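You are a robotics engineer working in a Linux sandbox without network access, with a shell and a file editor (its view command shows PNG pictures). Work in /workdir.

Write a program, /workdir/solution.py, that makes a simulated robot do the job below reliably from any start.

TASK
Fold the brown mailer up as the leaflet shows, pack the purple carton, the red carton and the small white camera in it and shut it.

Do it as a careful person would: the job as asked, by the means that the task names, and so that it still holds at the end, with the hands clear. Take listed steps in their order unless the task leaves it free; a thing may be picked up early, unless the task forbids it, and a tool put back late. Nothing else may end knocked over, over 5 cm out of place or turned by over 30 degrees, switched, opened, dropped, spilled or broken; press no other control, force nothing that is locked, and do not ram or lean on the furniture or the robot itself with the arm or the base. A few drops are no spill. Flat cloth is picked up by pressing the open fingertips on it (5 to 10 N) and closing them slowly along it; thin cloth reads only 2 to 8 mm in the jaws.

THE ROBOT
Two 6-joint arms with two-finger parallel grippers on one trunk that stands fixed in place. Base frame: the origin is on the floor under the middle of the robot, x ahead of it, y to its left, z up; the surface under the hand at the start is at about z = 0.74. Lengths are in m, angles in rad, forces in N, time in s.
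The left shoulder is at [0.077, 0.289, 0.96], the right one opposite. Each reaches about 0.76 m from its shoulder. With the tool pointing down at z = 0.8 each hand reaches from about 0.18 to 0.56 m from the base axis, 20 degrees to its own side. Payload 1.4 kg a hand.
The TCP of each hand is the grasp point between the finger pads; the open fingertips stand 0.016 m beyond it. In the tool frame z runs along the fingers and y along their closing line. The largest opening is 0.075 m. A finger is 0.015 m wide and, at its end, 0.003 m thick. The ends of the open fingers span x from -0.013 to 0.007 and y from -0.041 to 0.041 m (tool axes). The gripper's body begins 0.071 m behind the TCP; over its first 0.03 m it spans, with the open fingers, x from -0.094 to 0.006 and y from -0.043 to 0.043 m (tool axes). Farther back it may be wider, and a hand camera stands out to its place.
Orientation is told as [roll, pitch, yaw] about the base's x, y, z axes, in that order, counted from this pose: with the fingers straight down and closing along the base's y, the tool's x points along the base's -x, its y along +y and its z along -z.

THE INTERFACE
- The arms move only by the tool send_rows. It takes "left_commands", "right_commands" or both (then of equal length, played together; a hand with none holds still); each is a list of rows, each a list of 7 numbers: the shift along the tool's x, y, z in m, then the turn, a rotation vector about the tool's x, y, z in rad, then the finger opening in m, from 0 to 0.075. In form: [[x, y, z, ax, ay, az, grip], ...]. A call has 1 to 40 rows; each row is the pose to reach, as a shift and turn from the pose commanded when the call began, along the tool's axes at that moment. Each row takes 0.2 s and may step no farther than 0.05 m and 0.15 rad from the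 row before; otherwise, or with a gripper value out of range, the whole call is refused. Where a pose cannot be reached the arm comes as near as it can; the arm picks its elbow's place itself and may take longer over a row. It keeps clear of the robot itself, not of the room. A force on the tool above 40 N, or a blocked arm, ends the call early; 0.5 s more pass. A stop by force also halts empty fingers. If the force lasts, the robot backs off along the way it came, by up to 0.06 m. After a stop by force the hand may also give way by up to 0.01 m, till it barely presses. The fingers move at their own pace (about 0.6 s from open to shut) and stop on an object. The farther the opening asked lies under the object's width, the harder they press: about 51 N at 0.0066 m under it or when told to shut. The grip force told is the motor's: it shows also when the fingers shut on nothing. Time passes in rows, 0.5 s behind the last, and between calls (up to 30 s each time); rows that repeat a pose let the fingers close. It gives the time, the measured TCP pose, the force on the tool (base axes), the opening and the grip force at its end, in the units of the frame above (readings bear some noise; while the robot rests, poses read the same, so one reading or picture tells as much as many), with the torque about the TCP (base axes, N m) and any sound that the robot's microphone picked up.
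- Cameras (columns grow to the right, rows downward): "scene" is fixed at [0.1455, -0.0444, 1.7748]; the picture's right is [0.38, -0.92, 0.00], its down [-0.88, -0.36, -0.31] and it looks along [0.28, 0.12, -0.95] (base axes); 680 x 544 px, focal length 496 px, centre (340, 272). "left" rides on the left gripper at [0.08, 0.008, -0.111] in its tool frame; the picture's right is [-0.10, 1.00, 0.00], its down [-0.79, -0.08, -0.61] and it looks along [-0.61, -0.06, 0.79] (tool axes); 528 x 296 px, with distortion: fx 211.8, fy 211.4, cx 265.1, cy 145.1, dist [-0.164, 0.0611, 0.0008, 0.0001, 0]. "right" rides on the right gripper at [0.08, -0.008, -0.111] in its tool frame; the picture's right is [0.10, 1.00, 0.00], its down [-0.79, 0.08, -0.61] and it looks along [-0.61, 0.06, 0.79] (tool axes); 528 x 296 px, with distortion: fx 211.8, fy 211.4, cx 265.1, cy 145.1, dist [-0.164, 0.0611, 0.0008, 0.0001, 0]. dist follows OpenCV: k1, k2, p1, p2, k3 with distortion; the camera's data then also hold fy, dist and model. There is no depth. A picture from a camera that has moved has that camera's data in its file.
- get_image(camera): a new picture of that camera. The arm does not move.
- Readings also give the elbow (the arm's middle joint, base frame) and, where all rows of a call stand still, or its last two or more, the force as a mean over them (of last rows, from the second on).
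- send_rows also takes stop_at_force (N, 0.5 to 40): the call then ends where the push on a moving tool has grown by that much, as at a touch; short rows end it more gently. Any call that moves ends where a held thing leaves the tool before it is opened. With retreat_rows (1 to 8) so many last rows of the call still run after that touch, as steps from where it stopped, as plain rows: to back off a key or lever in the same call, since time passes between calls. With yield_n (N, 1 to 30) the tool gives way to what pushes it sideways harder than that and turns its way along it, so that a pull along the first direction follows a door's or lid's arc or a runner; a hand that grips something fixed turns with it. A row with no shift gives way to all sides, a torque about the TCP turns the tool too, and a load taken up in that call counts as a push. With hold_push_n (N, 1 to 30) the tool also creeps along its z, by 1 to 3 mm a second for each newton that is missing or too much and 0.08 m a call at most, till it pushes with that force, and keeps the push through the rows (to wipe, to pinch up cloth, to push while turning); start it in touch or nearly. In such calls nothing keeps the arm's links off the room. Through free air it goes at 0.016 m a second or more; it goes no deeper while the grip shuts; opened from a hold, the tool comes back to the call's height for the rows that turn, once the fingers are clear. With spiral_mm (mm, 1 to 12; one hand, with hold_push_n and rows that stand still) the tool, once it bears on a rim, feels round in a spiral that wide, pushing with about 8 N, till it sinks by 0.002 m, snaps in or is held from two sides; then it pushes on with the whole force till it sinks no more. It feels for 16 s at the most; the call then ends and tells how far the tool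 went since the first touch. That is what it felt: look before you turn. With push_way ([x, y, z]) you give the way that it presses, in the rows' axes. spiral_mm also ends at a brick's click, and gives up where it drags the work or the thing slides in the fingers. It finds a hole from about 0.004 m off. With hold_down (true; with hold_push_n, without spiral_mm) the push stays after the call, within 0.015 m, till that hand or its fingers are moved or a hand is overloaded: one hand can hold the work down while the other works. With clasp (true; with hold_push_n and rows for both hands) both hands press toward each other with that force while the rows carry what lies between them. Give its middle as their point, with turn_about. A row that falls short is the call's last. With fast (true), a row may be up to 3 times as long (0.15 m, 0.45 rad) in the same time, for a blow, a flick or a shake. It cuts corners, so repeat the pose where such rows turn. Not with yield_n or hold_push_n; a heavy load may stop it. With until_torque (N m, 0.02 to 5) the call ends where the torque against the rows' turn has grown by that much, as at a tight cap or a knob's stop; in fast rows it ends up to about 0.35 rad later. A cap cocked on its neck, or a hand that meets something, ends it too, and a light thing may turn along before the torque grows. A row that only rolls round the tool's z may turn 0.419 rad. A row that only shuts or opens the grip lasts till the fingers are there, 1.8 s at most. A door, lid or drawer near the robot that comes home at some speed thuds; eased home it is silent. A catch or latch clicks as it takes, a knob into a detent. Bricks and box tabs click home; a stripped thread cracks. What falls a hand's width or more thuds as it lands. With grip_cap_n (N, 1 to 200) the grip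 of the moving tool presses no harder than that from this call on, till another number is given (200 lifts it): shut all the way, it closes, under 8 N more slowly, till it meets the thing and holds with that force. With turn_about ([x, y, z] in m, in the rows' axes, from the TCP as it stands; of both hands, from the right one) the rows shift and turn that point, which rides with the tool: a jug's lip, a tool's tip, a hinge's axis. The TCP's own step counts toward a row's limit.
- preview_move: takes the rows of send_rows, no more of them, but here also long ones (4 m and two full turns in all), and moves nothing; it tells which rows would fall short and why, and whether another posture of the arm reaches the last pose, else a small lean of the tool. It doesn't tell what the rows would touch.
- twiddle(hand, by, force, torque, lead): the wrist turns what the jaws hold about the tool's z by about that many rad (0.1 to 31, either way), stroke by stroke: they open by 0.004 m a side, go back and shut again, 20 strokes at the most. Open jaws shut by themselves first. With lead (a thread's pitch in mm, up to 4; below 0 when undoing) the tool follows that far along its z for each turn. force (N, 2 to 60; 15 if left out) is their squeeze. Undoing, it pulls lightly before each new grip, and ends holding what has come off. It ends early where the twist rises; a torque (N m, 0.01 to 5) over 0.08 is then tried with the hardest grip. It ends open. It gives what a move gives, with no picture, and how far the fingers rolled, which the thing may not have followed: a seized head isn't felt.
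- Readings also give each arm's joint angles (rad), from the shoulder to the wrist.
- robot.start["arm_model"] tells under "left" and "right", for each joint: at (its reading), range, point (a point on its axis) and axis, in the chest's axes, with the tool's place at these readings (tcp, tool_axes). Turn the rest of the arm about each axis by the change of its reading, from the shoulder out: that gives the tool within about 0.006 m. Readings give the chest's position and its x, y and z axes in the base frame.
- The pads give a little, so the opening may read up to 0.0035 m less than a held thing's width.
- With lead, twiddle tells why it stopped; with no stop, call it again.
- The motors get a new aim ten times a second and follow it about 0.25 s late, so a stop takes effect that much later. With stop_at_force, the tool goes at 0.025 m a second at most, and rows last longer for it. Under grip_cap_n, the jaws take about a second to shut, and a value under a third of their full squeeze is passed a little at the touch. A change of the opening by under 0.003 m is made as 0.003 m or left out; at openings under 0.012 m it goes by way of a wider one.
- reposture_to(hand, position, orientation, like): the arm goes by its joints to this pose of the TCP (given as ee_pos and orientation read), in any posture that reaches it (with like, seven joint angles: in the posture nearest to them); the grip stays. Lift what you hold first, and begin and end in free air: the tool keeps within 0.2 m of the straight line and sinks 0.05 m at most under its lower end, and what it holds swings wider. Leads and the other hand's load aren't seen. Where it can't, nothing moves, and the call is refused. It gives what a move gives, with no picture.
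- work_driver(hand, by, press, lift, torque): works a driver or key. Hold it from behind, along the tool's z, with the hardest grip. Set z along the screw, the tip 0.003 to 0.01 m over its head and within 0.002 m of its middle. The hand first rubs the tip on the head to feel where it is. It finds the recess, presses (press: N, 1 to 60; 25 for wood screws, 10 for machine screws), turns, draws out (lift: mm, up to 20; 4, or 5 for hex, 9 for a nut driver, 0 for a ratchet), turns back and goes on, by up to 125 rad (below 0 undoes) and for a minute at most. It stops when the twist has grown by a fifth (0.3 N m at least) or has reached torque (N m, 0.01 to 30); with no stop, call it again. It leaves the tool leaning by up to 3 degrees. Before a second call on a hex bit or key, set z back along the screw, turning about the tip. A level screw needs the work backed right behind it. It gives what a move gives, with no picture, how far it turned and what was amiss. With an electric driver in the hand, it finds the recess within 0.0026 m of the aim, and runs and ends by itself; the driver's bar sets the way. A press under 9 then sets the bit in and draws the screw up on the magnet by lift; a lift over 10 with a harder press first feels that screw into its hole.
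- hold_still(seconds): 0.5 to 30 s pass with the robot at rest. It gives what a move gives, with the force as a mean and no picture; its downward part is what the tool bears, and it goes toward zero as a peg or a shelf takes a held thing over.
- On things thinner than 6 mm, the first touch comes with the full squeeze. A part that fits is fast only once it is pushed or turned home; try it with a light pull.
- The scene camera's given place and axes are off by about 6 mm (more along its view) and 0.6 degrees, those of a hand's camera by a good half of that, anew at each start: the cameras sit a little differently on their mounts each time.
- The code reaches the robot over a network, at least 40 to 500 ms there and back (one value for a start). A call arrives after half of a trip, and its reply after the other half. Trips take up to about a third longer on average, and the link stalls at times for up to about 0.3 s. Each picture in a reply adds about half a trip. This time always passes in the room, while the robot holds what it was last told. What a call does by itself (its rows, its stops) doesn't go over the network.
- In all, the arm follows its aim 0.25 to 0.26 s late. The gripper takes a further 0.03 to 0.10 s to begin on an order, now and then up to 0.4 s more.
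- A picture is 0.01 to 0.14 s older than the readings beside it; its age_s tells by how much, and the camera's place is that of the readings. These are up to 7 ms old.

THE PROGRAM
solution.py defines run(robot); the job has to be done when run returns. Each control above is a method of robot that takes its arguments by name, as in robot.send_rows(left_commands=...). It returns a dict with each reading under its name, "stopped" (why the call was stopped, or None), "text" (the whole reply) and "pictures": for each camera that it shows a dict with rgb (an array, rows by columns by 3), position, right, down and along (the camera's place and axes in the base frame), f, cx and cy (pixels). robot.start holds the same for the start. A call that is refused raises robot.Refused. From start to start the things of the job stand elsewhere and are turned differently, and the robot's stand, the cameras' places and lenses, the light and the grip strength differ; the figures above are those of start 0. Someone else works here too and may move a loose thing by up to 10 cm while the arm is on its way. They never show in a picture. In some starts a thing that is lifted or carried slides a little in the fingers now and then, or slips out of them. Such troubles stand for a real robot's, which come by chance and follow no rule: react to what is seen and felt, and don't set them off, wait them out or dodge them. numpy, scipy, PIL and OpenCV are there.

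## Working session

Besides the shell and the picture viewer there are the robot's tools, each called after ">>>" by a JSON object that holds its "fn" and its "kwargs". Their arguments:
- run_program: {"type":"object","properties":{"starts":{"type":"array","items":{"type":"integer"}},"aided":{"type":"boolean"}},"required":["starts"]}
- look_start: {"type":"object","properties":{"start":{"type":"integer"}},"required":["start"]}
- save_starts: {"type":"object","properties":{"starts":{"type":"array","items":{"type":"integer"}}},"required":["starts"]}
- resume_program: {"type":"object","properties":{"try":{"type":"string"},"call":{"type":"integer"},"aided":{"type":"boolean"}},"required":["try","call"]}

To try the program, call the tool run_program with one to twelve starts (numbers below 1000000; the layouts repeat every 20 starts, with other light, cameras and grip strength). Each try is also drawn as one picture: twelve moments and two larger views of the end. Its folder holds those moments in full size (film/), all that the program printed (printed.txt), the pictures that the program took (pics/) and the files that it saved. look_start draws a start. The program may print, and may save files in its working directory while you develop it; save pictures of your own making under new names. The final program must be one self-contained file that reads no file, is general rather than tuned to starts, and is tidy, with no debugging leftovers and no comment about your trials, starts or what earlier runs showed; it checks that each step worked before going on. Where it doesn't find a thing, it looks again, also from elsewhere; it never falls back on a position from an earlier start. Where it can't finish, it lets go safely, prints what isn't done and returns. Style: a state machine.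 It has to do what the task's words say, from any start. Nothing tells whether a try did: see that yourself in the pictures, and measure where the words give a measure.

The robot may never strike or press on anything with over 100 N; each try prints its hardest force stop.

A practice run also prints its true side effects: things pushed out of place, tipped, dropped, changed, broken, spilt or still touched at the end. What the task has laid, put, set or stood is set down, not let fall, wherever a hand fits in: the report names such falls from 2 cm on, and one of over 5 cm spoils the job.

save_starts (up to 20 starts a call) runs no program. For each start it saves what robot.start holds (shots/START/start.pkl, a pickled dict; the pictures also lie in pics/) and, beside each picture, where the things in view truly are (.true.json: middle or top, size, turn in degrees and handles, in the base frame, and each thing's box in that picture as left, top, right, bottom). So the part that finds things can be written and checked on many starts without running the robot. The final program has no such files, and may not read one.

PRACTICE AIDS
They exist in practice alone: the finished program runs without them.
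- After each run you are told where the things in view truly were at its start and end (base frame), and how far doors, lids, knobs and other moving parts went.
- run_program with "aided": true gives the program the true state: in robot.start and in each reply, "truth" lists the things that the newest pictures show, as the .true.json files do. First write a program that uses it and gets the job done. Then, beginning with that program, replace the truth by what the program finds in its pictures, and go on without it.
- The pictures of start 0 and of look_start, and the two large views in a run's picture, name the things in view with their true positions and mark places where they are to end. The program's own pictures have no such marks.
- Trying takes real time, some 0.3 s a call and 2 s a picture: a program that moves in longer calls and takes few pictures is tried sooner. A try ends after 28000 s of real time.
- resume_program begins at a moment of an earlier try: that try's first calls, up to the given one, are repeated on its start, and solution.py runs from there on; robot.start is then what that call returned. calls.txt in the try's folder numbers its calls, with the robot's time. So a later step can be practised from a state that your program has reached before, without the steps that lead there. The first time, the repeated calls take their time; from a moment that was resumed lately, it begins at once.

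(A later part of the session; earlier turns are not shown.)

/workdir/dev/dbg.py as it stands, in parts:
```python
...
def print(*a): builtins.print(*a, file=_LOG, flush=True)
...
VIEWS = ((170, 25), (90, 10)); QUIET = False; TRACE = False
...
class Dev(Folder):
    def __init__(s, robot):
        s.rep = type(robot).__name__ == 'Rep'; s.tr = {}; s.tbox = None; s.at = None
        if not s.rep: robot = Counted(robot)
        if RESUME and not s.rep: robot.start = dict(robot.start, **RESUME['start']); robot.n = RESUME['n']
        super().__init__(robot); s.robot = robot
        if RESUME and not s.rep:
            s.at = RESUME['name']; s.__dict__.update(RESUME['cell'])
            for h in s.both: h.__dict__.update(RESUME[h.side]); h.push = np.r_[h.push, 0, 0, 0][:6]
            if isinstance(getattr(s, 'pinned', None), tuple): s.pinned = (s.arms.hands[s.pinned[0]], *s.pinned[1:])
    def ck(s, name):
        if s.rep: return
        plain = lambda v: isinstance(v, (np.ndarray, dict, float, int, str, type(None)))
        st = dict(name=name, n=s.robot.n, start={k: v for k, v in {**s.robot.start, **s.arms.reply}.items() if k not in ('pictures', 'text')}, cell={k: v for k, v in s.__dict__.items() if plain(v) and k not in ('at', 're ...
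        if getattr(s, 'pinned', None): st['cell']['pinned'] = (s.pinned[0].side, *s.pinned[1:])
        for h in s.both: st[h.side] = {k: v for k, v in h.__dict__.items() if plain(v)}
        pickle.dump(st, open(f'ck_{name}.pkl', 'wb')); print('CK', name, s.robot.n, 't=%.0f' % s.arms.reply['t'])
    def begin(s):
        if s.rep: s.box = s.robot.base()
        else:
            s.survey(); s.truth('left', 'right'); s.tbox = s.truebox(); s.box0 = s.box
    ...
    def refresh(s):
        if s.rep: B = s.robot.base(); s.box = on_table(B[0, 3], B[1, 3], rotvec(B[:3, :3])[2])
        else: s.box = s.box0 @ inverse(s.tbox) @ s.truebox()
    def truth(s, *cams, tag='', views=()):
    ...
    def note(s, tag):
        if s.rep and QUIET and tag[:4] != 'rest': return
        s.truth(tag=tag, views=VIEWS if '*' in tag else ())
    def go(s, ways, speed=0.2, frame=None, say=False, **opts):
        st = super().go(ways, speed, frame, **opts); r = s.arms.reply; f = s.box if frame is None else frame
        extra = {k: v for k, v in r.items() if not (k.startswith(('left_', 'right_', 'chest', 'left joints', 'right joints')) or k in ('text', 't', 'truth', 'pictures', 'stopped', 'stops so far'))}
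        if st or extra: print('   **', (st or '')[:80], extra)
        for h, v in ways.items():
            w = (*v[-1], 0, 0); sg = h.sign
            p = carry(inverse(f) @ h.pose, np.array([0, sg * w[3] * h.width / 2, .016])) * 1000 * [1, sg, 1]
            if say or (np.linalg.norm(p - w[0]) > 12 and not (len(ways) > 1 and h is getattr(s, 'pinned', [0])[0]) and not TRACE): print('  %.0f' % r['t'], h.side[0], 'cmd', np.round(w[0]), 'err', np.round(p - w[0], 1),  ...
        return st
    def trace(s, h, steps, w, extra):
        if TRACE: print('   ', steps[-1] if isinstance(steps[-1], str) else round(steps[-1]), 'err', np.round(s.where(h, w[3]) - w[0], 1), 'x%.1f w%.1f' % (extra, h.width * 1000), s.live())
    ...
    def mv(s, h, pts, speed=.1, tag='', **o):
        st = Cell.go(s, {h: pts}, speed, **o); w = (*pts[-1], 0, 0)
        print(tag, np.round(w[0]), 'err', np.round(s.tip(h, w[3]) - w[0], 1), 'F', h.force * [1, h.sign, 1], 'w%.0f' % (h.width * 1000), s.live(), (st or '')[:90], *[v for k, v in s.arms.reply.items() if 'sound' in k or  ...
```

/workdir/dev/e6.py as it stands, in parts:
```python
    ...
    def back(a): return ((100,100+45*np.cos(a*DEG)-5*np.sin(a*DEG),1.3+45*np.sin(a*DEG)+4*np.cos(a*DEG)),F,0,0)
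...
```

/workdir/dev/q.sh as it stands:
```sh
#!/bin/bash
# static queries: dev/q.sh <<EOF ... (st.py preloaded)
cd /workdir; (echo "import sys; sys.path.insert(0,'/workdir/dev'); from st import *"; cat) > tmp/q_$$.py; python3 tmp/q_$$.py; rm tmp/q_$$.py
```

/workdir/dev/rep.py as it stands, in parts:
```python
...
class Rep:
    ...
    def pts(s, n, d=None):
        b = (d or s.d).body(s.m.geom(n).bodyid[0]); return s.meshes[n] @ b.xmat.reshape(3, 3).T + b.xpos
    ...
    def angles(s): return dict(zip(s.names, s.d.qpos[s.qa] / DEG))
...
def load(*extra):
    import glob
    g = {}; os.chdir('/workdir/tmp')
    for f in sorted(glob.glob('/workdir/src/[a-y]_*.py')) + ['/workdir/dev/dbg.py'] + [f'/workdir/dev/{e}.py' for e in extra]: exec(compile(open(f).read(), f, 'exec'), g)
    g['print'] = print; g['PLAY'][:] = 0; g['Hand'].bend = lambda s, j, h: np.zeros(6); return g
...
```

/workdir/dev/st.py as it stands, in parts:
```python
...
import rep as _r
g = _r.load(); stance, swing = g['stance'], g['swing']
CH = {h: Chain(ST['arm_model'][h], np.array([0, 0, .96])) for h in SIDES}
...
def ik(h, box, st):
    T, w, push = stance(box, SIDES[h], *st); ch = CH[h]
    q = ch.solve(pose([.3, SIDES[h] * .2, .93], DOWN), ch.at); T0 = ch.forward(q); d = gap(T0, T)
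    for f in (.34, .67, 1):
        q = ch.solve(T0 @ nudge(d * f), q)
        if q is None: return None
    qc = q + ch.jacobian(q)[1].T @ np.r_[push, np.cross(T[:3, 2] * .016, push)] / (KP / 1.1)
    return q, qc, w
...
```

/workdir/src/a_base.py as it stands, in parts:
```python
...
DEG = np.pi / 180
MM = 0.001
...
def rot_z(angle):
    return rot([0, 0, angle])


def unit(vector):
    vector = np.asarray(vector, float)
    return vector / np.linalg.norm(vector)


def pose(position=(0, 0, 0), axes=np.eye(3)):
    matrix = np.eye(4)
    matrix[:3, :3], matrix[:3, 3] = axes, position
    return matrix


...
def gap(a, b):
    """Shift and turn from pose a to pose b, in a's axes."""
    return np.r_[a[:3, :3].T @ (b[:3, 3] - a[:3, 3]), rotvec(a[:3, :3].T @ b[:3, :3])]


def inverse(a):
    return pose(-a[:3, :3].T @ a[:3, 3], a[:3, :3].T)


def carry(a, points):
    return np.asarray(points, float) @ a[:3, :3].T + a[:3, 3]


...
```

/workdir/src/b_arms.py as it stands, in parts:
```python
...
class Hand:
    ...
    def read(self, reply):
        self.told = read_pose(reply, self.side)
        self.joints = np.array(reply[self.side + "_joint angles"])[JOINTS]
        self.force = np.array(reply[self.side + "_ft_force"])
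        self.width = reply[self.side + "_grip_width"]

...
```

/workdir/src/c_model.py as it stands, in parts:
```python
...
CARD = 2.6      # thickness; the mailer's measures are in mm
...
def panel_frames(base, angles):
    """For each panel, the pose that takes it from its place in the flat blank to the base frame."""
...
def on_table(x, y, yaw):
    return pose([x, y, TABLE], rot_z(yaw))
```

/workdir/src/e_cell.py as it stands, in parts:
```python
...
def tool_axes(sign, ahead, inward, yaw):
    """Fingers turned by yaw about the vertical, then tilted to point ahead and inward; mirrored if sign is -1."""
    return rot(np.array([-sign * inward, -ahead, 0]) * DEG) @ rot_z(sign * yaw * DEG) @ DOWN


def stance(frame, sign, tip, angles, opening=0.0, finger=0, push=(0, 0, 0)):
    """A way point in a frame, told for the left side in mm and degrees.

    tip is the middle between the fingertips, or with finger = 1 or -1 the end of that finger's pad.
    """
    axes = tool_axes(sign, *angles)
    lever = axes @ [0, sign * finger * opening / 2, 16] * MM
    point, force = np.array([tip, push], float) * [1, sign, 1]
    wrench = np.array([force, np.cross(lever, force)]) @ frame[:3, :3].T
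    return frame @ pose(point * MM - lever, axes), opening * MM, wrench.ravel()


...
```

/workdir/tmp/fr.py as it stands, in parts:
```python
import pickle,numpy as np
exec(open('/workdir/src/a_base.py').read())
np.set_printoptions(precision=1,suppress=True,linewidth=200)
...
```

```bash
cd /workdir; python3 - <<'EOF'
p='src/e_cell.py'; s=open(p).read()
a=s.index('def stance('); b=s.index('ROOM =')
s=s[:a]+'''class Way(NamedTuple):
    """A way point, told for the left side in mm, degrees and N."""

    tip: Sequence                   # the middle between the fingertips, or the end of one finger's pad
    angles: Sequence                # ahead, inward, yaw
    opening: float = 0
    finger: int = 0                 # 1 or -1: which finger the tip is
    push: Sequence = (0, 0, 0)
    grip: float = None              # the opening asked for, where the jaws are to squeeze
    bear: Sequence = (0, 0, 0)      # where the push is to act, from the tip

    def up(self, height):
        return self._replace(tip=np.add(self.tip, (0, 0, height)))

    def within(self, frame, sign):
        """Tool pose, opening and wrench in the base frame."""
        axes = tool_axes(sign, *self.angles)
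        lever = axes @ [0, sign * self.finger * self.opening / 2, 16] * MM
        point, force, bear = np.array([self.tip, self.push, self.bear], float) * [1, sign, 1]
        wrench = np.array([force, np.cross(lever + bear * MM, force)]) @ frame[:3, :3].T
        return frame @ pose(point * MM - lever, axes), (self.opening if self.grip is None else self.grip) * MM, wrench.ravel()


def stance(frame, sign, *way):
    return Way(*way).within(frame, sign)


'''+s[b:]
open(p,'w').write(s)
p='src/a_base.py'; s=open(p).read()
s="from typing import NamedTuple, Sequence\n\n"+s
open(p,'w').write(s)
EOF
cat > src/f_steps.py <<'EOF'


# ---------------------------------------------------------------- folding

PRESS = 22      # N with which one hand holds the mailer down
AHEAD, OUT, UP = np.eye(3)


def resistance(angle, length):
    """Torque in N mm that folds a crease of this length, in mm, to an angle."""
    return 1.4 * length * min(angle + 10, 0.44 * angle + 24) * DEG


def on_panel(name, point, **angles):
    """Where a point of the flat blank is once it is folded, in mm."""
    frames = panel_frames(np.eye(4), {key.replace("_", " "): angle for key, angle in angles.items()})
    return carry(frames[name], np.array([*point, CARD / 2]) * MM) / MM


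class Flap:
    """A flap that lies on the table, told for the left side; crease is the point of it next to the working finger."""

    def __init__(self, crease, outward, reach, length, aside):
        self.crease, self.outward = np.array([*crease, 0.0]), outward
        self.reach, self.length, self.aside = reach, length, aside
        self.finger = 1 if outward[1] else -1

    def along(self, angle):
        return self.outward * np.cos(angle * DEG) + UP * np.sin(angle * DEG)

    def onward(self, angle):
        return self.along(angle + 90)

    def spot(self, angle, radius, crease=None):
        """A point on the flap's outer face."""
        crease = self.crease + UP * CARD / 2 if crease is None else crease
        return crease + self.along(angle) * radius - self.onward(angle) * CARD / 2

    def tilt(self, lead, share=0):
        """The tool's angles with a pad facing the flap; lead tilts the fingertip towards the crease."""
        aside = np.interp(share, (0, 1), self.aside)
        return (aside, lead, 0) if self.finger > 0 else (lead, aside, -90)

    def contact(self, angle, radius, force, crease=None):
        """Way point that bears on the flap: the pad under its edge at first, later the fingertip on its face."""
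        share = min(1, angle / 100)
        lead = 10 + 18 * share
        under = self.spot(angle, self.reach, crease) - UP * min(16, 0.013 * self.reach * angle)
        tip = under + np.clip((angle - 45) / 40, 0, 1) * (self.spot(angle, radius, crease) - under)
        slope = min(90 - angle, lead + 22)
        push = self.along(180 - slope) * force / np.sin((slope + angle) * DEG)
        return Way(tip + 2 * UP, self.tilt(lead, min(1, 1.5 * share)), 60 - 38 * share, self.finger, push)


FRONT_WALL = Flap((-61.5, 45), -AHEAD, 70.5, 200, (10, 30))
BACK_EAR = Flap((90, 99.7), OUT, 56.3, 66, (12, 20))
INNER_WALL = Flap((-10, 181.5), OUT, 68.5, 116, (12, 22))


class Folder(Cell):
    def pin(self, hand, u, v, angles):
        """Hold the mailer's bottom down with the closed fingers."""
        self.go({hand: [((u, v + 40, 120), angles), ((u, v, 60), angles), ((u, v, 14), angles)]})
        self.pinned = hand, Way((u, v, 4), angles, push=-PRESS * UP)
        self.go({hand: [((u, v, 4), angles), self.pinned[1]]}, 0.06)

    def unpin(self, *then):
        hand, hold = self.pinned
        eased = hold._replace(push=(0, 0, 0))
        self.go({hand: [eased, eased.up(25), *then]})

    def work(self, hand, points, speed, brace=0.55, **options):
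        """Move one hand while the other, which holds the mailer, pushes back."""
        holder, hold = self.pinned
        counter = [hold._replace(push=np.add(hold.push, brace * np.multiply(Way(*point).push, (-1, 1, 0)))) for point in points]
        return self.go({hand: points, holder: counter}, speed, **options)

    def where(self, hand, finger=0):
        """Where a fingertip is on the mailer, told for the left side in mm."""
        return carry(inverse(self.box) @ hand.pose, [0, hand.sign * finger * hand.width / 2, 0.016]) / MM * [1, hand.sign, 1]

    def prise(self, hand, flap, rock=30):
        """Raise a flat flap: one pad is slid up to its edge, the other finger set behind its crease, and the hand rocked."""
        span = min(75, flap.reach + 9)
        edge = flap.spot(0, flap.reach) + 1.5 * UP
        landing = Way(edge + 9 * flap.outward, flap.tilt(7), span, flap.finger)
        self.go({hand: [landing.up(40), landing.up(10)]})
        self.work(hand, [landing, landing._replace(push=-4 * UP)], 0.06)
        abutting = landing._replace(tip=edge, push=-4 * UP - 6 * flap.outward)
        self.work(hand, [abutting], 0.03)
        self.trace(hand, ['edge'], abutting, 0)
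        pivot = self.where(hand, flap.finger) - flap.outward * (span - 3)
        pivot[2] = CARD + 1.5

        def rocked(lead, grip, push=(0, 0, 0)):
            return Way(pivot, flap.tilt(lead), span - 3, -flap.finger, push, grip)

        self.work(hand, [rocked(lead, span - shut, -16 * UP - 5 * flap.outward).up(max(0, 1.3 * (lead - 2)))
                         for lead, shut in ((6, 0), (4, 4), (3, 4), (2, 8), (1, 8), (0, 12), (-1, 12), (-2, 16))], 0.1, grip_cap_n=10)
        self.trace(hand, ['gripped'], rocked(0, 0), 0)
        self.work(hand, [rocked(lead, span - 20, -16 * UP) for lead in (-6, -rock)], 0.2)
        width = hand.width / MM
        self.trace(hand, ['rocked'], rocked(0, 0), 0)
        wide = min(75, width + 4)
        self.go({hand: [rocked(-rock, wide).up(2), rocked(-rock, wide).up(6), rocked(4 - rock, 75).up(12), rocked(0, 75).up(45)]})
        return width > span - 17

    def get_under(self, hand, flap):
        outside = Way(flap.spot(0, flap.reach + 9), flap.tilt(9), 60, flap.finger)
        self.go({hand: [outside.up(45), outside.up(12)]})
        self.go({hand: [outside.up(2)]}, 0.04)

    def drive(self, hand, way, steps, speed=0.08, **options):
        """Follow way(step, extra force), which gives a way point and its direction; the extra force makes up for lag."""
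        extra = 0
        for first in range(0, len(steps), 2):
            points, directions = zip(*(way(step, extra) for step in steps[first:first + 2]))
            self.work(hand, points, speed, **options)
            lag = (points[-1].tip - self.where(hand, points[-1].finger)) @ directions[-1]
            extra = np.clip(extra + 0.15 * np.clip(lag, -10, 15), -2, 5)
            self.trace(hand, steps[first:first + 2], points[-1], extra)
        return lag

    def turn_over(self, hand, flap, last, force):
        """Fold a raised flap over to an angle, from which it springs back to about a right angle."""
        radius = flap.reach - 14

        def way(angle, extra):
            return flap.contact(angle, radius, resistance(angle, flap.length) / (radius + 4) + extra), flap.onward(angle)

        self.get_under(hand, flap)
        self.drive(hand, way, np.linspace(12, last, round(last / 28) * 2))
        self.work(hand, [flap.contact(last, radius, force)], 0.08, rest=12)
        self.note("over*")
        clear = flap.contact(70, radius, 0)
        self.work(hand, [flap.contact(angle, radius, 0) for angle in np.linspace(last, 70, 5)[1:]]
                  + [clear._replace(tip=clear.tip + 8 * flap.outward + 40 * UP)], 0.14)

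    def fold_front_ear(self, hand, wall=81):
        """Pinch a front ear from above and turn it right round, so that it springs back to about a right angle."""

        def hold(angle, opening, wall):
            return Way(on_panel("left front ear", (-110, 139), front=wall, left_front_ear=angle), (6, 0, min(64, 90 - angle)), opening)

        self.go({hand: [hold(0, 36, wall).up(60), hold(0, 36, wall)]})
        self.work(hand, [hold(20, 0, wall + 3)], 0.05, grip_cap_n=20, rest=1)
        self.trace(hand, ['grip'], hold(20, 0, wall + 3), 0)
        self.work(hand, [hold(angle, 0, 85) for angle in (*range(40, 161, 20), 168)], 0.2, rest=10)
        self.note("ear*")
        self.work(hand, [hold(angle, 0, 85) for angle in (130, 100)] + [hold(88, 24, 85), hold(88, 24, 85).up(55)], 0.2)

    def raise_back_wall(self, hand):
        """Pull the back wall up by its ear, and stay there to hold it."""

        def hold(angle, extra=0.0, opening=0):
            point = on_panel("left back ear", (105, 122), back=angle, left_back_ear=90)
            onward = np.cross(point - (61.5, point[1], CARD / 2), OUT)
            force = resistance(angle, 200) / np.linalg.norm(onward) * (angle > 0) + extra
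            return Way(point, (np.interp(angle, (0, 45, 90), (8, 35, 50)), 0, 0), opening, 0, force * unit(onward)), unit(onward)

        self.go({hand: [hold(0, 0, 36)[0].up(70), hold(0, 0, 36)[0]]})
        self.work(hand, [hold(0)[0]], 0.1, grip_cap_n=14, rest=2)
        self.drive(hand, hold, (8, 20, 35, 50, 65, 78, 86, 92))
        self.note("back*")
        return hold(92, 1.5)[0]

    def roll_side(self, hand):
        """Raise a side flap, roll its inner wall over the ears and pinch it home."""
        flap, radius = INNER_WALL, 54
        u = flap.crease[0]

        def crease(outer, roll):
            return np.array([u, 103.5, CARD / 2]) + 71 * flap.along(outer) + 7 * flap.along(outer + roll / 2)

        def lift(angle, extra):
            outer = np.interp(angle, (10, 25, 50, 105), (0, 6, 16, 60))
            return flap.contact(angle, 60, 0.5 + angle / 100 + extra, crease(outer, angle - outer)), flap.onward(angle)

        def straddle(angle, extra=0.0):
            """The inner fingertip bears on the inner wall; the outer one comes to back the outer wall."""
            outer, lead, opening, inward, down = (np.interp(angle, (43, 62, 96, 123, 145, 172, 200, 230, 270), row) for row in (
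                (26, 40, 67, 85, 87, 88, 89, 90, 90), (33, 33, 33, 33, 33, 27, 17, 8, 0), (0, 0, 30, 55, 72, 70, 61, 42, 10),
                (0.5, 1.0, 1.6, 1.5, 1.0, 0.5, 0.5, 1.5, 2.7), (-0.5, -0.3, 0.2, 1.2, 2, 2.7, 3, 2.5, 0)))
            tip = flap.contact(angle, radius, 0, crease(outer, angle - outer)).tip + 3 * OUT * (angle < 130) - 2 * UP
            direction = flap.onward(min(angle, 190))
            return Way(tip, (22, lead, 0), opening, -1, -inward * OUT - down * UP + extra * direction), direction

        self.get_under(hand, flap)
        self.drive(hand, lift, np.linspace(12, 105, 8))
        self.work(hand, [lift(angle, -1)[0] for angle in (80, 55)] + [((u, 245, z), (22, 15, 0), 45, 1) for z in (80, 112)], 0.14, grip_cap_n=200)
        self.note("raised*")
        self.work(hand, [((u, 243, 112), (22, 22, 0), opening) for opening in (20, 0)] + [((u, 240, 72), (22, 30, 0), 0)], 0.14)
        self.drive(hand, straddle, (45, 62, 80, 96, 110, 123, 135, 147, 160, 172))
        self.note("flat*")
        self.drive(hand, straddle, (186, 200, 215, 230))
        self.note("half*")
        for angle in (243, 252, 260, 266, 270):
            self.work(hand, [straddle(angle)[0]], 0.08)
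            self.trace(hand, [angle], straddle(angle)[0], 0)
        self.note("down*")
EOF
python3 - <<'EOF'
p='/workdir/dev/dbg.py'; s=open(p).read()
s=s.replace("s.pinned = (s.arms.hands[s.pinned[0]], *s.pinned[1:])","s.pinned = (s.arms.hands[s.pinned[0]], Way(*(s.pinned[1] if len(s.pinned) == 2 else s.pinned[1:])))")
s=s.replace("(s.pinned[0].side, *s.pinned[1:])","(s.pinned[0].side, tuple(s.pinned[1]))")
s=s.replace("w = (*v[-1], 0, 0); sg","w = Way(*v[-1]); sg").replace("w = (*pts[-1], 0, 0)","w = Way(*pts[-1])")
open(p,'w').write(s)
p='/workdir/dev/st.py'; s=open(p).read()
s=s.replace("stance, swing = g['stance'], g['swing']","stance = g['stance']").replace("np.r_[push, np.cross(T[:3, 2] * .016, push)]","push")
open(p,'w').write(s)
EOF
cat > dev/e22.py <<'EOF'
SETUP=dict(box=(.369,.002,-2)); TRACE=True; VIEWS=((200,35),); FIRST=0
def run(robot):
    c=Dev(robot); h,o=c.both[::-1] if FIRST else c.both
    if not c.at:
        c.begin(); c.go({h:[((-110,105,90),(4,12,-90),75,-1)],o:[((0,150,150),(0,20,0),0)]}); c.pin(o,0,15,(0,35,0)); c.truth('left','right')
        if not c.prise(h,FRONT_WALL): return
        c.note('set'); c.refresh(); c.turn_over(h,FRONT_WALL,138,10); c.note('rest'); c.refresh(); c.ck('front')
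    if c.at in (None,'front'):
        c.go({h:[((-80,120,130),(15,15,-50),30),((-70,145,120),(6,0,0),36)]}); c.fold_front_ear(h); c.note('rest'); c.refresh(); c.ck('fe1')
    if c.at in (None,'front','fe1'):
        c.go({h:[((60,165,110),(12,7,0),65,1)]})
        if not c.prise(h,BACK_EAR): return
        c.note('set'); c.turn_over(h,BACK_EAR,168,3.5); c.note('rest*'); c.refresh(); c.ck('be1')
EOF
python3 dev/rep.py e22 0.002 | cut -c1-220
```

```text
== 0.002
     box 369 2 z-0 yaw -2 |  | 
    edge err [ 0.2  2.1 -0.2] x0.0 w75.4     box 369 2 z-0 yaw -2 |  | Ltip-/table:14 Ltip-/front:8
    gripped err [-5.2  0.6 -0.6] x0.0 w66.5     box 369 2 z-0 yaw -2 | front=4 | Ltip-/table:16 Ltip-/front:13 Ltip+/front:19
    rocked err [-5.   0.2  1.6] x0.0 w65.0     box 369 2 z-0 yaw -2 | front=31[4..31] | Ltip+/front:21 Ltip-/front:15 !Lrail~Rrail=0 !Lfin+~Rrail=9 !Lfin+~Rfin-=8 !Lj5~Rrail=24
set     box 369 2 z-0 yaw -2 | front=12[12..31] | Ltip+/front:18 Ltip-/front:15 Lrail/Rrail:7 Lfin+/Rrail:16 !Lj5~Rrail=23 !Lrail~Rrail=0 !Lfin+~Rrail=0 !Lfin+~Rfin-=8
    26 err [ 2.4 -3.   2.2] x-0.4 w50.5     box 369 2 z-0 yaw -2 | front=25[11..25] | Ltip-/table:4 Ltip-/front:5
    54 err [ 5.1 -4.6  3.8] x-1.4 w39.9     box 369 2 z-0 yaw -2 | front=57[25..57] | Ltip-/front:4
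    82 err [-3.7 -4.9 -0.5] x-0.8 w29.5     box 369 2 z-0 yaw -2 | front=78[57..78] | Ltip-/front:5
    110 err [-2.5 -4.6  0.8] x-0.4 w22.6     box 369 2 z-0 yaw -2 | front=108[78..108] | Ltip-/front:6
    138 err [-1.9 -4.5  1.5] x-0.1 w22.3     box 370 2 z-0 yaw -2 | front=136[108..136] | Ltip-/front:8 lFE/louter:4 rFE/router:4 base/lFE:6 base/rFE:6
over*     box 370 2 z-0 yaw -2 | front=138 lFE=-2 rFE=-2 | base/lFE:15 base/rFE:15 Ltip-/front:10 lFE/louter:6 rFE/router:6 Rfin-/front:3
rest     box 370 2 z-0 yaw -2 | front=77[77..138] | base/lFE:15 base/rFE:15 Ltip-/front:11 Rfin-/front:3 lFE/louter:5 rFE/router:5 Rfin+/front:0
    grip err [3.  1.4 0.1] x0.0 w2.6     box 370 2 z-0 yaw -2 | front=82[73..82] lFE=25[-2..25] | Ltip+/lFE:10 Ltip-/lFE:15 Lfin+/lFE:15
ear*     box 370 3 z-0 yaw -2 | lFE=162[25..162] | Ltip+/lFE:13 Lfin+/lFE:4 Ltip-/lFE:10 Lfin-/lFE:8 Lfin-/front:3
rest     box 370 3 z-0 yaw -2 | front=77[77..84] lFE=86[86..162] | Lfin-/front:2 Ltip+/lFE:13 Ltip-/lFE:7 Lfin-/lFE:8 Lfin+/lFE:3
    edge err [-1.9 -0.1 -0. ] x0.0 w66.1     box 370 3 z-0 yaw -2 |  | Ltip+/table:10 Ltip+/lBE:10
    gripped err [-0.9  1.8 -0.5] x0.0 w60.1     box 370 3 z-0 yaw -2 | lBE=5[-0..5] | Ltip+/table:14 Ltip+/lBE:13 Ltip-/back:18
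    rocked err [0.2 8.1 1.1] x0.0 w52.4     box 370 3 z-0 yaw -2 | lBE=32[5..32] | Ltip-/back:20 Ltip+/lBE:16 Ltip-/lBE:17
set     box 370 3 z-0 yaw -2 | lBE=5[5..32] | Ltip+/lBE:14 Ltip-/lBE:16
    26 err [0.2 2.7 0.8] x0.1 w50.3     box 370 3 z-0 yaw -2 | lBE=16[5..16] | Ltip+/table:2 Ltip+/lBE:2
    55 err [0.6 7.2 3.3] x0.7 w39.6     box 370 3 z-0 yaw -2 | lBE=46[16..46] | Ltip+/lBE:3
    83 err [ 2.7 -4.1  3.4] x-0.0 w28.8     box 370 3 z-0 yaw -2 | lBE=89[46..89] | Ltip+/lBE:4
    111 err [ 2.4 -2.4  2.8] x-0.2 w22.2     box 370 3 z-0 yaw -2 | lBE=113[89..113] | Ltip+/lBE:3
    140 err [ 2.4 -2.2  2.5] x-0.1 w22.0     box 370 3 z-0 yaw -2 | lBE=139[113..139] | Ltip+/lBE:3
    168 err [ 2.3 -2.6  2.6] x0.2 w21.8     box 370 3 z-0 yaw -2 | lBE=166[139..166] | Ltip+/lBE:4
over*     box 370 3 z-0 yaw -2 |  | Ltip+/lBE:4
rest*     box 370 3 z-0 yaw -2 | lBE=88[88..167] | Ltip+/lBE:4
```

```bash
cd /workdir; python3 - <<'EOF'
p='src/f_steps.py'; s=open(p).read()
s=s.replace("edge = flap.spot(0, flap.reach) + 1.5 * UP","edge = flap.spot(0, flap.reach) + 2.5 * UP").replace("push=-4 * UP)","push=-3 * UP)").replace("push=-4 * UP - 6 * flap.outward","push=-3 * UP - 6 * flap.outward")
s=s.replace("span = min(75, flap.reach + 9)","span = min(75, flap.reach + 13)")
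open(p,'w').write(s)
p='dev/e22.py'; s=open(p).read()
s=s.replace("c.pin(o,0,15,(0,35,0)); c.truth","c.pin(o,125,-20,(0,35,0)); c.truth").replace("c.note('set'); c.refresh(); c.turn_over(h,FRONT","c.unpin(((60,15,30),(0,35,0)),((0,15,14),(0,35,0))); c.press(o,Way((0,15,4),(0,35,0))); c.note('set'); c.refresh(); c.turn_over(h,FRONT")
open(p,'w').write(s)
p='src/f_steps.py'; s=open(p).read()
s=s.replace('''        self.pinned = hand, Way((u, v, 4), angles, push=-PRESS * UP)
        self.go({hand: [((u, v, 4), angles), self.pinned[1]]}, 0.06)
''','''        self.press(hand, Way((u, v, 4), angles))

    def press(self, hand, way):
        self.pinned = hand, way._replace(push=-PRESS * UP)
        self.go({hand: [way, self.pinned[1]]}, 0.06)
''')
s=s.replace("rocked(4 - rock, 75).up(12), rocked(0, 75).up(45)]})","rocked(4 - rock, 75).up(12)]})\n        self.go({hand: [landing.up(45)]})")
open(p,'w').write(s)
EOF
python3 dev/rep.py e22 0.002,TRACE=0 0.13,TRACE=0,FIRST=1 -0.05,TRACE=0 0.13,TRACE=0 | cut -c1-260
```

```text
== 0.002,TRACE=0
     box 369 2 z-0 yaw -2 |  | Rtip+/back:12
set     box 369 2 z-0 yaw -2 | front=11[-0..31] | Rtip+/back:13 Ltip-/table:16 Ltip-/front:15 Ltip+/front:21 !Lj5~Rcam=12 !Lj5~Rbrk=20
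over*     box 369 3 z-0 yaw -2 | front=139[11..139] lFE=-2 rFE=-2 | Ltip-/table:4 Ltip-/front:9 base/lFE:16 base/rFE:16 lFE/louter:6 rFE/router:6
rest     box 369 3 z-0 yaw -2 | front=77[77..139] | base/lFE:16 base/rFE:16 Ltip-/front:9 lFE/louter:5 rFE/router:5
ear*     box 369 3 z-0 yaw -2 | front=83[74..83] lFE=162[-2..162] | Ltip+/lFE:13 Ltip-/lFE:15 Lfin+/lFE:15 Lfin-/lFE:8 Lfin-/front:3
rest     box 369 3 z-0 yaw -2 | front=77[77..84] lFE=86[86..162] | Lfin-/front:2 Ltip+/lFE:13 Ltip-/lFE:7 Lfin-/lFE:8 Lfin+/lFE:3
  64 l cmd [88. 90.  4.] err [ 0.2 12.   1.1] F [-11.4  12.1  17.6] w 52.6
set     box 369 3 z-0 yaw -2 | lBE=7[-0..33] | Ltip+/table:16 Ltip+/lBE:16 Ltip-/back:19 Ltip-/lBE:16
over*     box 369 3 z-0 yaw -2 | lBE=168[7..168] | Ltip+/table:2 Ltip+/lBE:4
rest*     box 369 3 z-0 yaw -2 | lBE=88[88..168] | Ltip+/lBE:4
== 0.13,TRACE=0,FIRST=1
     box 369 130 z-0 yaw -2 |  | Ltip+/back:12
set     box 369 129 z-0 yaw -2 | front=13[-0..31] | Ltip+/back:13 Rtip-/table:17 Rtip-/front:15 Rtip+/front:18 !Lcam~Rj5=7 !Lbrk~Rj5=16
over*     box 369 129 z-0 yaw -2 | front=139[13..139] lFE=-3 rFE=-3 | Rtip-/table:3 Rtip-/front:10 lFE/louter:6 rFE/router:6 base/lFE:17 base/rFE:17
rest     box 369 129 z-0 yaw -2 | front=77[77..139] | base/lFE:17 base/rFE:17 Rtip-/front:10 lFE/louter:5 rFE/router:5
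ear*     box 369 129 z-0 yaw -2 | front=83[73..84] rFE=162[-3..162] | Rtip+/rFE:40 Rtip-/rFE:16 Rfin+/rFE:47 Rfin-/rFE:8 Rfin-/front:3
rest     box 369 129 z-0 yaw -2 | front=78[78..84] rFE=86[86..162] | Rfin-/front:2 Rtip-/rFE:7 Rfin-/rFE:8 Rtip+/rFE:13 Rfin+/rFE:3
TROUBLE the right hand cannot reach [0.45  0.011 0.769] [104, 79]
== -0.05,TRACE=0
     box 369 -50 z-0 yaw -2 |  | Rtip+/back:12
set     box 369 -50 z-0 yaw -2 | front=13[-0..31] | Rtip+/back:13 Ltip-/table:16 Ltip-/front:15 Ltip+/front:14 !Lj5~Rcam=10 !Lj5~Rbrk=18
over*     box 369 -49 z-0 yaw -2 | front=138[13..138] lFE=-2 rFE=-2 | Ltip-/table:3 Ltip-/front:9 lFE/louter:6 rFE/router:6 base/lFE:15 base/rFE:15
rest     box 369 -49 z-0 yaw -2 | front=77[77..138] | base/lFE:15 base/rFE:15 Ltip-/front:9 lFE/louter:5 rFE/router:5
ear*     box 369 -49 z-0 yaw -2 | front=83[73..84] lFE=162[-2..162] | Ltip+/lFE:13 Ltip-/lFE:15 Lfin+/lFE:17 Lfin-/lFE:8 Lfin-/front:3
rest     box 369 -49 z-0 yaw -2 | front=77[77..84] lFE=86[86..162] | Lfin-/front:2 Ltip+/lFE:13 Ltip-/lFE:7 Lfin-/lFE:8 Lfin+/lFE:2
  64 l cmd [88. 90.  4.] err [ 0.1 12.2  1.2] F [-44.1  42.1  15.1] w 52.3
== 0.13,TRACE=0
TROUBLE the right hand cannot reach [0.493 0.096 0.873] [63]
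```

```bash
cd /workdir; dev/q.sh <<'EOF'
for x in (.31,.34,.37):
  for aside in (12,20,28):
    for rock in (20,30):
        st=((90,90,4),(aside,-rock,0),60,-1); st2=((-10,178,4),(aside,-rock,0),70,-1)
        print(x,aside,rock,'ear',*['%4d %-10s'%clear(y,x=x,**{k:st}) for k,y in (('L',-.055),('L',.135),('R',-.055),('R',.135))],'| inner',*['%4d %-12s'%clear(y,x=x,**{k:st2}) for k,y in (('L',-.055),('L',.135),('R',-.055),('R',.135))])
EOF
```

```text
0.31 12 20 ear   67 lrail~table   67 lrail~table   67 rrail~table   31 r j4       | inner   -7 lcam~shelf     -6 lcam~shelf     -6 rcam~shelf     -6 rcam~shelf  
0.31 12 30 ear   49 l j4         59 lrail~table   59 rrail~table  -99 right no IK | inner   -8 lcam~shelf     -8 lcam~shelf     -8 rcam~shelf     -8 rcam~shelf  
0.31 20 20 ear   63 lrail~table   63 lrail~table   63 rrail~table   63 rrail~table | inner   -8 lcam~shelf     -8 lcam~shelf     -8 rcam~shelf     -8 rcam~shelf  
0.31 20 30 ear   55 lrail~table   55 lrail~table   55 rrail~table  -99 right no IK | inner   -8 lcam~shelf     -8 lcam~shelf     -8 rcam~shelf     -8 rcam~shelf  
0.31 28 20 ear   51 lcam~table   51 lcam~table   51 rcam~table   51 rcam~table | inner   -8 lbrk~shelf     -8 lbrk~shelf     -8 rbrk~shelf     -8 rbrk~shelf  
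0.31 28 30 ear   45 lcam~table   45 lcam~table   45 rcam~table   36 r j4       | inner   -8 lbrk~shelf     -8 lbrk~shelf     -8 rbrk~shelf     -8 rbrk~shelf  
0.34 12 20 ear   54 lj5~leaflet   67 lrail~table   67 rrail~table  -99 right no IK | inner   23 lcam~shelf     23 lcam~shelf     23 rcam~shelf     23 rcam~shelf  
0.34 12 30 ear   29 l j4         59 lrail~table   59 rrail~table  -99 right no IK | inner   22 lcam~shelf     22 lcam~shelf     22 rcam~shelf     22 rcam~shelf  
0.34 20 20 ear   63 lrail~table   63 lrail~table   63 rrail~table   59 r j4       | inner    3 lcam~shelf      3 lcam~shelf      3 rcam~shelf      3 rcam~shelf  
0.34 20 30 ear   55 lrail~table   55 lrail~table   55 rrail~table  -99 right no IK | inner    2 lcam~shelf      2 lcam~shelf      2 rcam~shelf      2 rcam~shelf  
0.34 28 20 ear   51 lcam~table   51 lcam~table   51 rcam~table   51 rcam~table | inner   -8 lcam~shelf     -8 lcam~shelf     -8 rcam~shelf     -8 rcam~shelf  
0.34 28 30 ear   45 lcam~table   45 lcam~table   45 rcam~table    9 r j4       | inner   -8 lcam~shelf     -8 lcam~shelf     -8 rcam~shelf     -8 rcam~shelf  
0.37 12 20 ear   61 lj4~leaflet   63 lcyl~leaflet   67 rrail~table  -99 right no IK | inner   34 lfin+~tray     35 lfin+~tray     42 rfin+~shirts   42 rfin+~shirts
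0.37 12 30 ear  -99 left no IK   59 lrail~table   59 rrail~table  -99 right no IK | inner   45 lfin+~tray     45 lfin+~tray     51 rfin+~shirts   51 rfin+~shirts
0.37 20 20 ear   54 lj5~leaflet   55 lrail~leaflet   63 rrail~table  -99 right no IK | inner   33 lcam~shelf     33 lcam~shelf     33 rcam~shelf     33 rcam~shelf  
0.37 20 30 ear   53 lrail~leaflet   54 lrail~leaflet   55 rrail~table  -99 right no IK | inner   32 lcam~shelf     32 lcam~shelf     32 rcam~shelf     32 rcam~shelf  
0.37 28 20 ear   51 lcam~table   51 lcam~table   51 rcam~table   51 rcam~table | inner   17 lcam~shelf     17 lcam~shelf     17 rcam~shelf     17 rcam~shelf  
0.37 28 30 ear   45 lcam~table   45 lcam~table   45 rcam~table  -99 right no IK | inner   17 lcam~shelf     17 lcam~shelf     17 rcam~shelf     17 rcam~shelf  
```

```bash
cd /workdir; dev/q.sh <<'EOF'
for v in (45,60):
  for aside in (12,20,26):
    for hv,ht in ((15,35),(15,45),(25,42)):
        st=((-62,v,4),(-26,aside,-90),68,1,(0,0,-16)); H=((0,hv,4),(0,ht,0),0,0,(0,0,-22))
        print(v,aside,hv,ht,*['%4d %-14s'%clear(y,x=.375,L=st,R=H) for y in (-.055,.04,.135)],'|',*['%4d %-14s'%clear(y,x=.375,R=st,L=H) for y in (-.055,.135)])
EOF
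```

```text
45 12 15 35   -7 lrail~rrail      -7 lrail~rrail      -7 lrail~rrail    |   -7 lrail~rrail      -7 lrail~rrail   
45 12 15 45    6 lfin+~rrail       6 lfin+~rrail       6 lfin+~rrail    |    6 lrail~rfin+       6 lrail~rfin+   
45 12 25 42   11 lfin+~rrail      11 lfin+~rrail      11 lfin+~rrail    |   11 lrail~rfin+      11 lrail~rfin+   
45 20 15 35    2 lfin+~rrail       2 lfin+~rrail       2 lfin+~rrail    |    2 lrail~rfin+       2 lrail~rfin+   
45 20 15 45   16 lfin+~rrail      16 lfin+~rrail      16 lfin+~rrail    |   16 lrail~rfin+      16 lrail~rfin+   
45 20 25 42   22 lfin+~rrail      22 lfin+~rrail      22 lfin+~rrail    |   22 lrail~rfin+      22 lrail~rfin+   
45 26 15 35   10 lfin+~rrail      10 lfin+~rrail      10 lfin+~rrail    |   10 lrail~rfin+      10 lrail~rfin+   
45 26 15 45   24 rrail~table      24 rrail~table      24 rrail~table    |   24 lrail~table      24 lrail~table   
45 26 25 42   29 rrail~table      29 rrail~table      29 rrail~table    |   29 lrail~table      29 lrail~table   
60 12 15 35    5 lrail~rrail       5 lrail~rrail       5 lrail~rrail    |    5 lrail~rrail       5 lrail~rrail   
60 12 15 45   20 lfin+~rrail      20 lfin+~rrail      20 lfin+~rrail    |   20 lrail~rfin+      20 lrail~rfin+   
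60 12 25 42   25 lfin+~rrail      25 lfin+~rrail      25 lfin+~rrail    |   25 lrail~rfin+      26 lrail~rfin+   
60 20 15 35   16 lfin+~rrail      16 lfin+~rrail      16 lfin+~rrail    |   16 lrail~rfin+      16 lrail~rfin+   
60 20 15 45   24 rrail~table      24 rrail~table      24 rrail~table    |   24 lrail~table      24 lrail~table   
60 20 25 42   29 rrail~table      29 rrail~table      29 rrail~table    |   29 lrail~table      29 lrail~table   
60 26 15 35   25 lfin+~rrail      25 lfin+~rrail      25 lfin+~rrail    |   25 lrail~rfin+      25 lrail~rfin+   
60 26 15 45   24 rrail~table      24 rrail~table      24 rrail~table    |   24 lrail~table      24 lrail~table   
60 26 25 42   29 rrail~table      29 rrail~table      29 rrail~table    |   29 lrail~table      29 lrail~table   
```

```bash
cd /workdir; python3 - <<'EOF'
p='src/f_steps.py'; s=open(p).read()
s=s.replace("FRONT_WALL = Flap((-61.5, 45), -AHEAD, 70.5, 200, (10, 30))","FRONT_WALL = Flap((-61.5, 55), -AHEAD, 70.5, 200, (16, 30))")
s=s.replace("66, (12, 20))","66, (20, 20))").replace("def prise(self, hand, flap, rock=30)","def prise(self, hand, flap, rock=26)")
s=s.replace('''    def prise(self''','''    def slide(self, target):
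        """Draw the mailer over the table to a pose, with the fingertips of both hands."""
        start, u = self.box, np.clip(350 - (self.box[0, 3] + target[0, 3]) / 2 / MM, -45, 50)
        touch = Way((u, 62, 4), (0, 28, 0), push=-7 * UP)
        self.go({hand: [touch._replace(push=(0, 0, 0)).up(height) for height in (70, 10)] for hand in self.both})
        self.go({hand: [touch._replace(push=(0, 0, 0)), touch] for hand in self.both}, 0.06)

        def fingertips():
            return np.array([carry(hand.pose, [0, 0, 0.016]) for hand in self.both])

        held = carry(inverse(start), fingertips())
        for _ in range(3):
            misses = carry(target, held) - fingertips()
            if np.linalg.norm(misses[:, :2], axis=1).max() < 0.005:
                break
            drags = [3.2 * miss / max(np.linalg.norm(miss), 0.008) @ target[:3, :3] * (1, hand.sign, 0) for hand, miss in zip(self.both, misses)]
            for frame in (self.box, target):
                self.go({hand: [touch._replace(push=touch.push + drag)] for hand, drag in zip(self.both, drags)}, 0.08, frame)
            (left, right), (from_left, from_right) = fingertips(), held
            yaw = np.arctan2(*(left - right)[1::-1]) - np.arctan2(*(from_left - from_right)[1::-1])
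            self.box = on_table(*((left + right) / 2 - rot_z(yaw) @ held.mean(axis=0))[:2], yaw)
        eased = [Way(self.where(hand), touch.angles) for hand in self.both]
        self.go({hand: [way._replace(push=touch.push), way, way.up(60)] for hand, way in zip(self.both, eased)}, 0.12)

    def prise(self''')
s=s.replace('''    def press(self''','''    def hover(self, hand, u=20, v=130, opening=0):
        return {hand: [((u, v, 130), (10, 15, 0), opening)]}

    def press(self''')
open(p,'w').write(s)
EOF
cat > dev/e22.py <<'EOF'
SETUP=dict(box=(.369,.002,-2)); TRACE=True; VIEWS=((200,35),); FIRST=0; STOP=''; FROM=None
def stages(c):
    h,o=c.both[::-1] if FIRST else c.both
    def start():
        c.begin(); c.go({**c.hover(h),**c.hover(o)}); c.truth('left','right')
    def slide(x):
        c.slide(on_table(x,c.box[1,3],0)); b=c.box; c.note('slid'); c.refresh(); print('belief err',gap(c.box,b)[[0,1,5]]*[1000,1000,57.3])
    def be(h,o):
        c.pin(o,0,15,(0,45,0))
        c.go({h:[((70,165,90),(20,7,0),69,1)]})
        assert c.prise(h,BACK_EAR,22)
        c.note('set'); c.turn_over(h,BACK_EAR,170,3.5); c.note('rest*'); c.refresh()
        c.go(c.hover(h)); c.unpin(((0,60,70),(0,35,0)),*c.hover(o)[o])
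    def front():
        c.pin(o,0,15,(0,45,0)); c.go({h:[((-110,105,90),(4,16,-90),75,-1)]})
        assert c.prise(h,FRONT_WALL)
        c.note('set'); c.refresh(); c.turn_over(h,FRONT_WALL,138,10); c.note('rest'); c.refresh()
    def fe1():
        c.go({h:[((-80,120,130),(15,15,-50),30),((-70,145,120),(6,0,0),36)]}); c.fold_front_ear(h); c.note('rest*'); c.refresh()
        c.go({h:[((-20,130,130),(10,15,0),0)]}); c.unpin(((0,40,100),(0,35,0)),*c.hover(o)[o])
    def fe2():
        c.pin(h,-10,25,(22,30,0)); c.go({o:[((-70,145,120),(6,0,0),36)]}); c.fold_front_ear(o); c.note('rest*'); c.refresh()
    def back():
        c.go({o:[((60,110,130),(10,0,0),36)]}); c.press(o,c.raise_back_wall(o)._replace(push=(0,0,0))); c.note('held*')
    return dict(start=start,slide1=lambda:slide(.315),be1=lambda:be(h,o),be2=lambda:be(o,h),slide2=lambda:slide(.376),front=front,fe1=fe1,fe2=fe2,back=back)
def run(robot):
    c=Dev(robot); on=not (c.at or FROM)
    if FROM: c.begin()
    for name,f in stages(c).items():
        if name==FROM: on=True
        if on: print('--',name); f(); c.ck(name)
        if name==c.at: on=True; c.truth('left','right')
        if name==STOP: break
EOF
python3 dev/rep.py e22 0.002,TRACE=0 0.13,TRACE=0,x=.4,yaw=4 | cut -c1-260
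```

```text
== 0.002,TRACE=0
-- start
     box 369 2 z-0 yaw -2 |  | 
-- slide1
slid     box 319 2 z-0 yaw -1 |  | 
belief err [-2.5449  0.1541  0.3505]
-- be1
  22 l cmd [87. 90.  4.] err [ 0.1 12.   1.4] F [-4.   7.3 18.4] w 52.8
set     box 319 2 z-0 yaw -1 | lBE=6[-0..27] | Ltip+/table:15 Ltip+/lBE:17 Ltip-/back:18 Ltip-/lBE:22 !Rcam~shelf=8
over*     box 319 2 z-0 yaw -1 | lBE=169[6..169] | Ltip+/table:3 Ltip+/lBE:4 !Rcam~shelf=8
rest*     box 319 2 z-0 yaw -1 | lBE=89[89..169] | Ltip+/lBE:4 !Rcam~shelf=8
-- be2
  55 r cmd [87. 91.  4.] err [ 0.  12.2  1.5] F [-3.5  7.2 18.4] w 52.5
set     box 321 2 z-0 yaw -2 | lBE=105[89..105] rBE=6[-0..27] | Lrail/lBE:14 Lfin+/lBE:7 Rtip+/table:15 Rtip+/rBE:16 Rtip-/back:18 Rtip-/rBE:33 !Rcam~shelf=8
over*     box 321 2 z-0 yaw -2 | rBE=170[5..170] | Lrail/lBE:3 Lfin+/lBE:4 Rtip+/table:4 Rtip+/rBE:6
rest*     box 321 2 z-0 yaw -2 | rBE=90[90..170] | Lrail/lBE:3 Lfin+/lBE:4 Rtip+/rBE:4
-- slide2
slid     box 370 -0 z-0 yaw -0 | lBE=77[77..106] rBE=81[81..90] | Lrail/lBE:3 Lfin+/lBE:7 Rfin+/rBE:5
belief err [6.1493 2.3575 0.1381]
-- front
set     box 371 -0 z-0 yaw -1 | front=9[0..27] rBE=68[67..81] | Rrail/rBE:4 Ltip-/table:17 Ltip-/front:14 Ltip+/front:21
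over*     box 371 -0 z-0 yaw -1 | front=139[9..139] lFE=-3 rFE=-3 | Rrail/rBE:1 Ltip-/table:4 Ltip-/front:9 lFE/louter:6 rFE/router:6 base/lFE:17 base/rFE:17
rest     box 371 -0 z-0 yaw -1 | front=77[77..139] | base/lFE:17 base/rFE:17 Ltip-/front:9 lFE/louter:5 rFE/router:5 Rrail/rBE:1
-- fe1
ear*     box 371 -0 z-0 yaw -1 | front=83[73..83] lFE=162[-3..162] | Rrail/rBE:1 Ltip+/lFE:13 Ltip-/lFE:15 Lfin+/lFE:15 Lfin-/lFE:8 Lfin-/front:3
rest*     box 371 -0 z-0 yaw -1 | front=77[77..84] lFE=86[86..162] | Lfin-/front:2 Ltip+/lFE:13 Ltip-/lFE:7 Lfin-/lFE:8 Rrail/rBE:1 Lfin+/lFE:3
-- fe2
  137 l cmd [-10  25  14] err [11.9 -6.  13.6] F [ 0.2  2.3 10.3] w 0.0
  139 l cmd [-10  25   4] err [28.2 -2.9 16.3] F [-0.4 -1.  34.5] w 0.0
ear*     box 362 -3 z-0 yaw -3 | front=92[77..92] lFE=90[85..99] rFE=154[-7..154] rBE=72[68..72] | Rrail/rBE:1 Lrail/lFE:32 base/lFE:14 Rfin-/rFE:21 Rtip+/rFE:24 Rtip-/rFE:35 rFE/router:5 base/rFE:8 Lfin+/lFE:9 Rfin+/rFE:8 Rfin-/front:23 !Lcam~shelf=0 !Lbrk~sh
rest*     box 361 -2 z-0 yaw -2 | rFE=99[99..155] | base/lFE:3 Rfin-/front:7 Lrail/lFE:28 Lfin+/lFE:9 Rtip-/rFE:27 Rtip+/rFE:21 Rfin+/rFE:7 base/rFE:3 !Lj5~Rj5=10 !Lcam~shelf=0 !Lbrk~shelf=1
-- back
  157 r cmd [105. 100.  24.] err [ 1.2 25.7 11.7] F [1.5 2.7 8.6] w 36.7
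  159 r cmd [105. 100.  24.] err [ 1.9 40.5 12. ] F [2.  5.3 8.9] w 3.0
  160 r cmd [ 95. 100.  37.] err [10.9 -0.8 22.4] F [ 9.1 -3.1  6.3] w 0.8
  161 r cmd [ 72. 100.  49.] err [-20.3   3.5 -10. ] F [ 7.1 -3.9 -1.8] w -0.0
  162 r cmd [ 49. 100.  48.] err [-23.6   8.6 -18.1] F [ 6.8 -3.9 -3.1] w -0.0
  163 r cmd [ 38. 100.  44.] err [-10.9   8.2 -10. ] F [4.5 0.9 7.5] w -0.1
back*     box 358 -1 z-0 yaw -2 | back=2 rFE=93[92..99] rBE=78[33..91] | base/lFE:3 base/rFE:3 Lrail/lFE:19 Lfin+/lFE:7 Rtip+/rBE:17 Rtip-/rBE:13 Rfin-/rFE:3 !Lcam~shelf=0 !Lbrk~shelf=0 !Rcam~shelf=11
  165 r cmd [ 38. 100.  44.] err [ -9.2   6.5 -12.3] F [ 2.7  0.6 24.8] w 0.0
held*     box 358 -1 z-0 yaw -2 |  | Lrail/lFE:12 Lfin+/lFE:3 Rfin-/rFE:19 base/lFE:4 base/rFE:4 !Lcam~shelf=0 !Lbrk~shelf=7 !Rcam~shelf=0 !Rbrk~shelf=0
== 0.13,TRACE=0,x=.4,yaw=4
-- start
     box 399 130 z-0 yaw 4 |  | 
-- slide1
slid     box 317 128 z-0 yaw 2 |  |  !Rcam~shelf=10
belief err [-2.0825  1.2173  0.2658]
-- be1
set     box 317 129 z-0 yaw 2 | lBE=3[0..26] | Ltip+/table:18 Ltip-/back:19 Ltip+/lBE:14 Ltip-/lBE:17 !Rcam~shelf=11
  30 l cmd [ 90. 131.  34.] err [-0.4 13.5  1.5] F [-2.   5.8 -1.9] w 39.7
over*     box 317 129 z-0 yaw 2 | lBE=170[3..170] | Ltip+/table:2 Ltip+/lBE:8 !Rcam~shelf=11
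rest*     box 317 129 z-0 yaw 2 | lBE=89[89..170] | Ltip+/lBE:4 !Rcam~shelf=11
-- be2
set     box 317 129 z-0 yaw 2 | lBE=106[89..106] rBE=5[-0..27] | Lrail/lBE:10 Lfin+/lBE:8 Rtip+/table:16 Rtip+/rBE:14 Rtip-/back:18 !Rcam~shelf=11
over*     box 317 129 z-0 yaw 2 | rBE=169[5..169] | Lrail/lBE:4 Lfin+/lBE:6 Rtip+/table:5 Rtip+/rBE:4
rest*     box 317 129 z-0 yaw 2 | rBE=89[89..169] | Lrail/lBE:3 Lfin+/lBE:5 Rtip+/rBE:4
-- slide2
slid     box 373 126 z-0 yaw 1 | lBE=77[77..106] rBE=81[81..89] | Lrail/lBE:4 Lfin+/lBE:9 Rfin+/rBE:4
belief err [5.5938 2.8124 0.2335]
-- front
  85 r cmd [ 0 15 14] err [ 3.2 -4.4 12.8] F [-8.   6.2  8.6] w -0.0
  87 r cmd [ 0 15  4] err [ 13.  -12.4   1.7] F [-14.3   1.   33.8] w 0.0
set     box 383 127 z-0 yaw 2 | front=9[-0..27] rBE=76[76..98] | Rrail/rBE:32 Ltip-/table:19 Ltip-/front:14 Ltip+/front:22
over*     box 383 126 z-0 yaw 2 | front=139[9..139] lFE=-3 rFE=-3 | Rrail/rBE:1 Ltip-/front:9 rFE/router:5 lFE/louter:5 base/lFE:16 base/rFE:16
rest     box 383 126 z-0 yaw 2 | front=77[77..139] | base/lFE:16 base/rFE:16 Ltip-/front:9 lFE/louter:5 rFE/router:5 Rrail/rBE:1
-- fe1
ear*     box 383 126 z-0 yaw 2 | front=83[74..84] lFE=162[-3..162] rBE=72 | Rrail/rBE:1 Ltip+/lFE:14 Ltip-/lFE:15 Lfin+/lFE:10 Lfin-/lFE:8 Lfin-/front:4
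rest*     box 383 126 z-0 yaw 1 | front=77[77..84] lFE=86[86..162] | Lfin-/front:2 Ltip+/lFE:13 Ltip-/lFE:8 Lfin-/lFE:8 Rrail/rBE:1 Lfin+/lFE:2
-- fe2
  138 l cmd [-10  25  14] err [13.4 -2.  10.4] F [ 0.2  2.6 11. ] w 0.0
  140 l cmd [-10  25   4] err [30.1 12.7  8.4] F [-1.8 -1.2 37.9] w -0.1
ear*     box 376 120 z2 yaw -1 | front=88[77..92] lFE=86[85..91] louter=6[0..7] lwing=5[-0..5] rFE=153[-6..153] | Rrail/rBE:1 Lrail/lFE:34 base/lFE:15 Rfin-/rFE:21 Rfin+/rFE:20 Rtip+/rFE:17 lFE/louter:4 Rtip-/rFE:38 Rfin-/front:29 Lfin+/lFE:6 !Lcam~shelf=0 !Lf
rest*     box 375 120 z-0 yaw 0 | rFE=83[83..155] | Rfin-/front:10 Lrail/lFE:26 Lfin+/lFE:6 Rtip-/rFE:29 Rtip+/rFE:18 Rfin+/rFE:9 !Lfore~Rj5=24 !Lj4~Rj5=22 !Lcam~shelf=0
-- back
TROUBLE the right hand cannot reach [0.478 0.02  0.849] [192]
```

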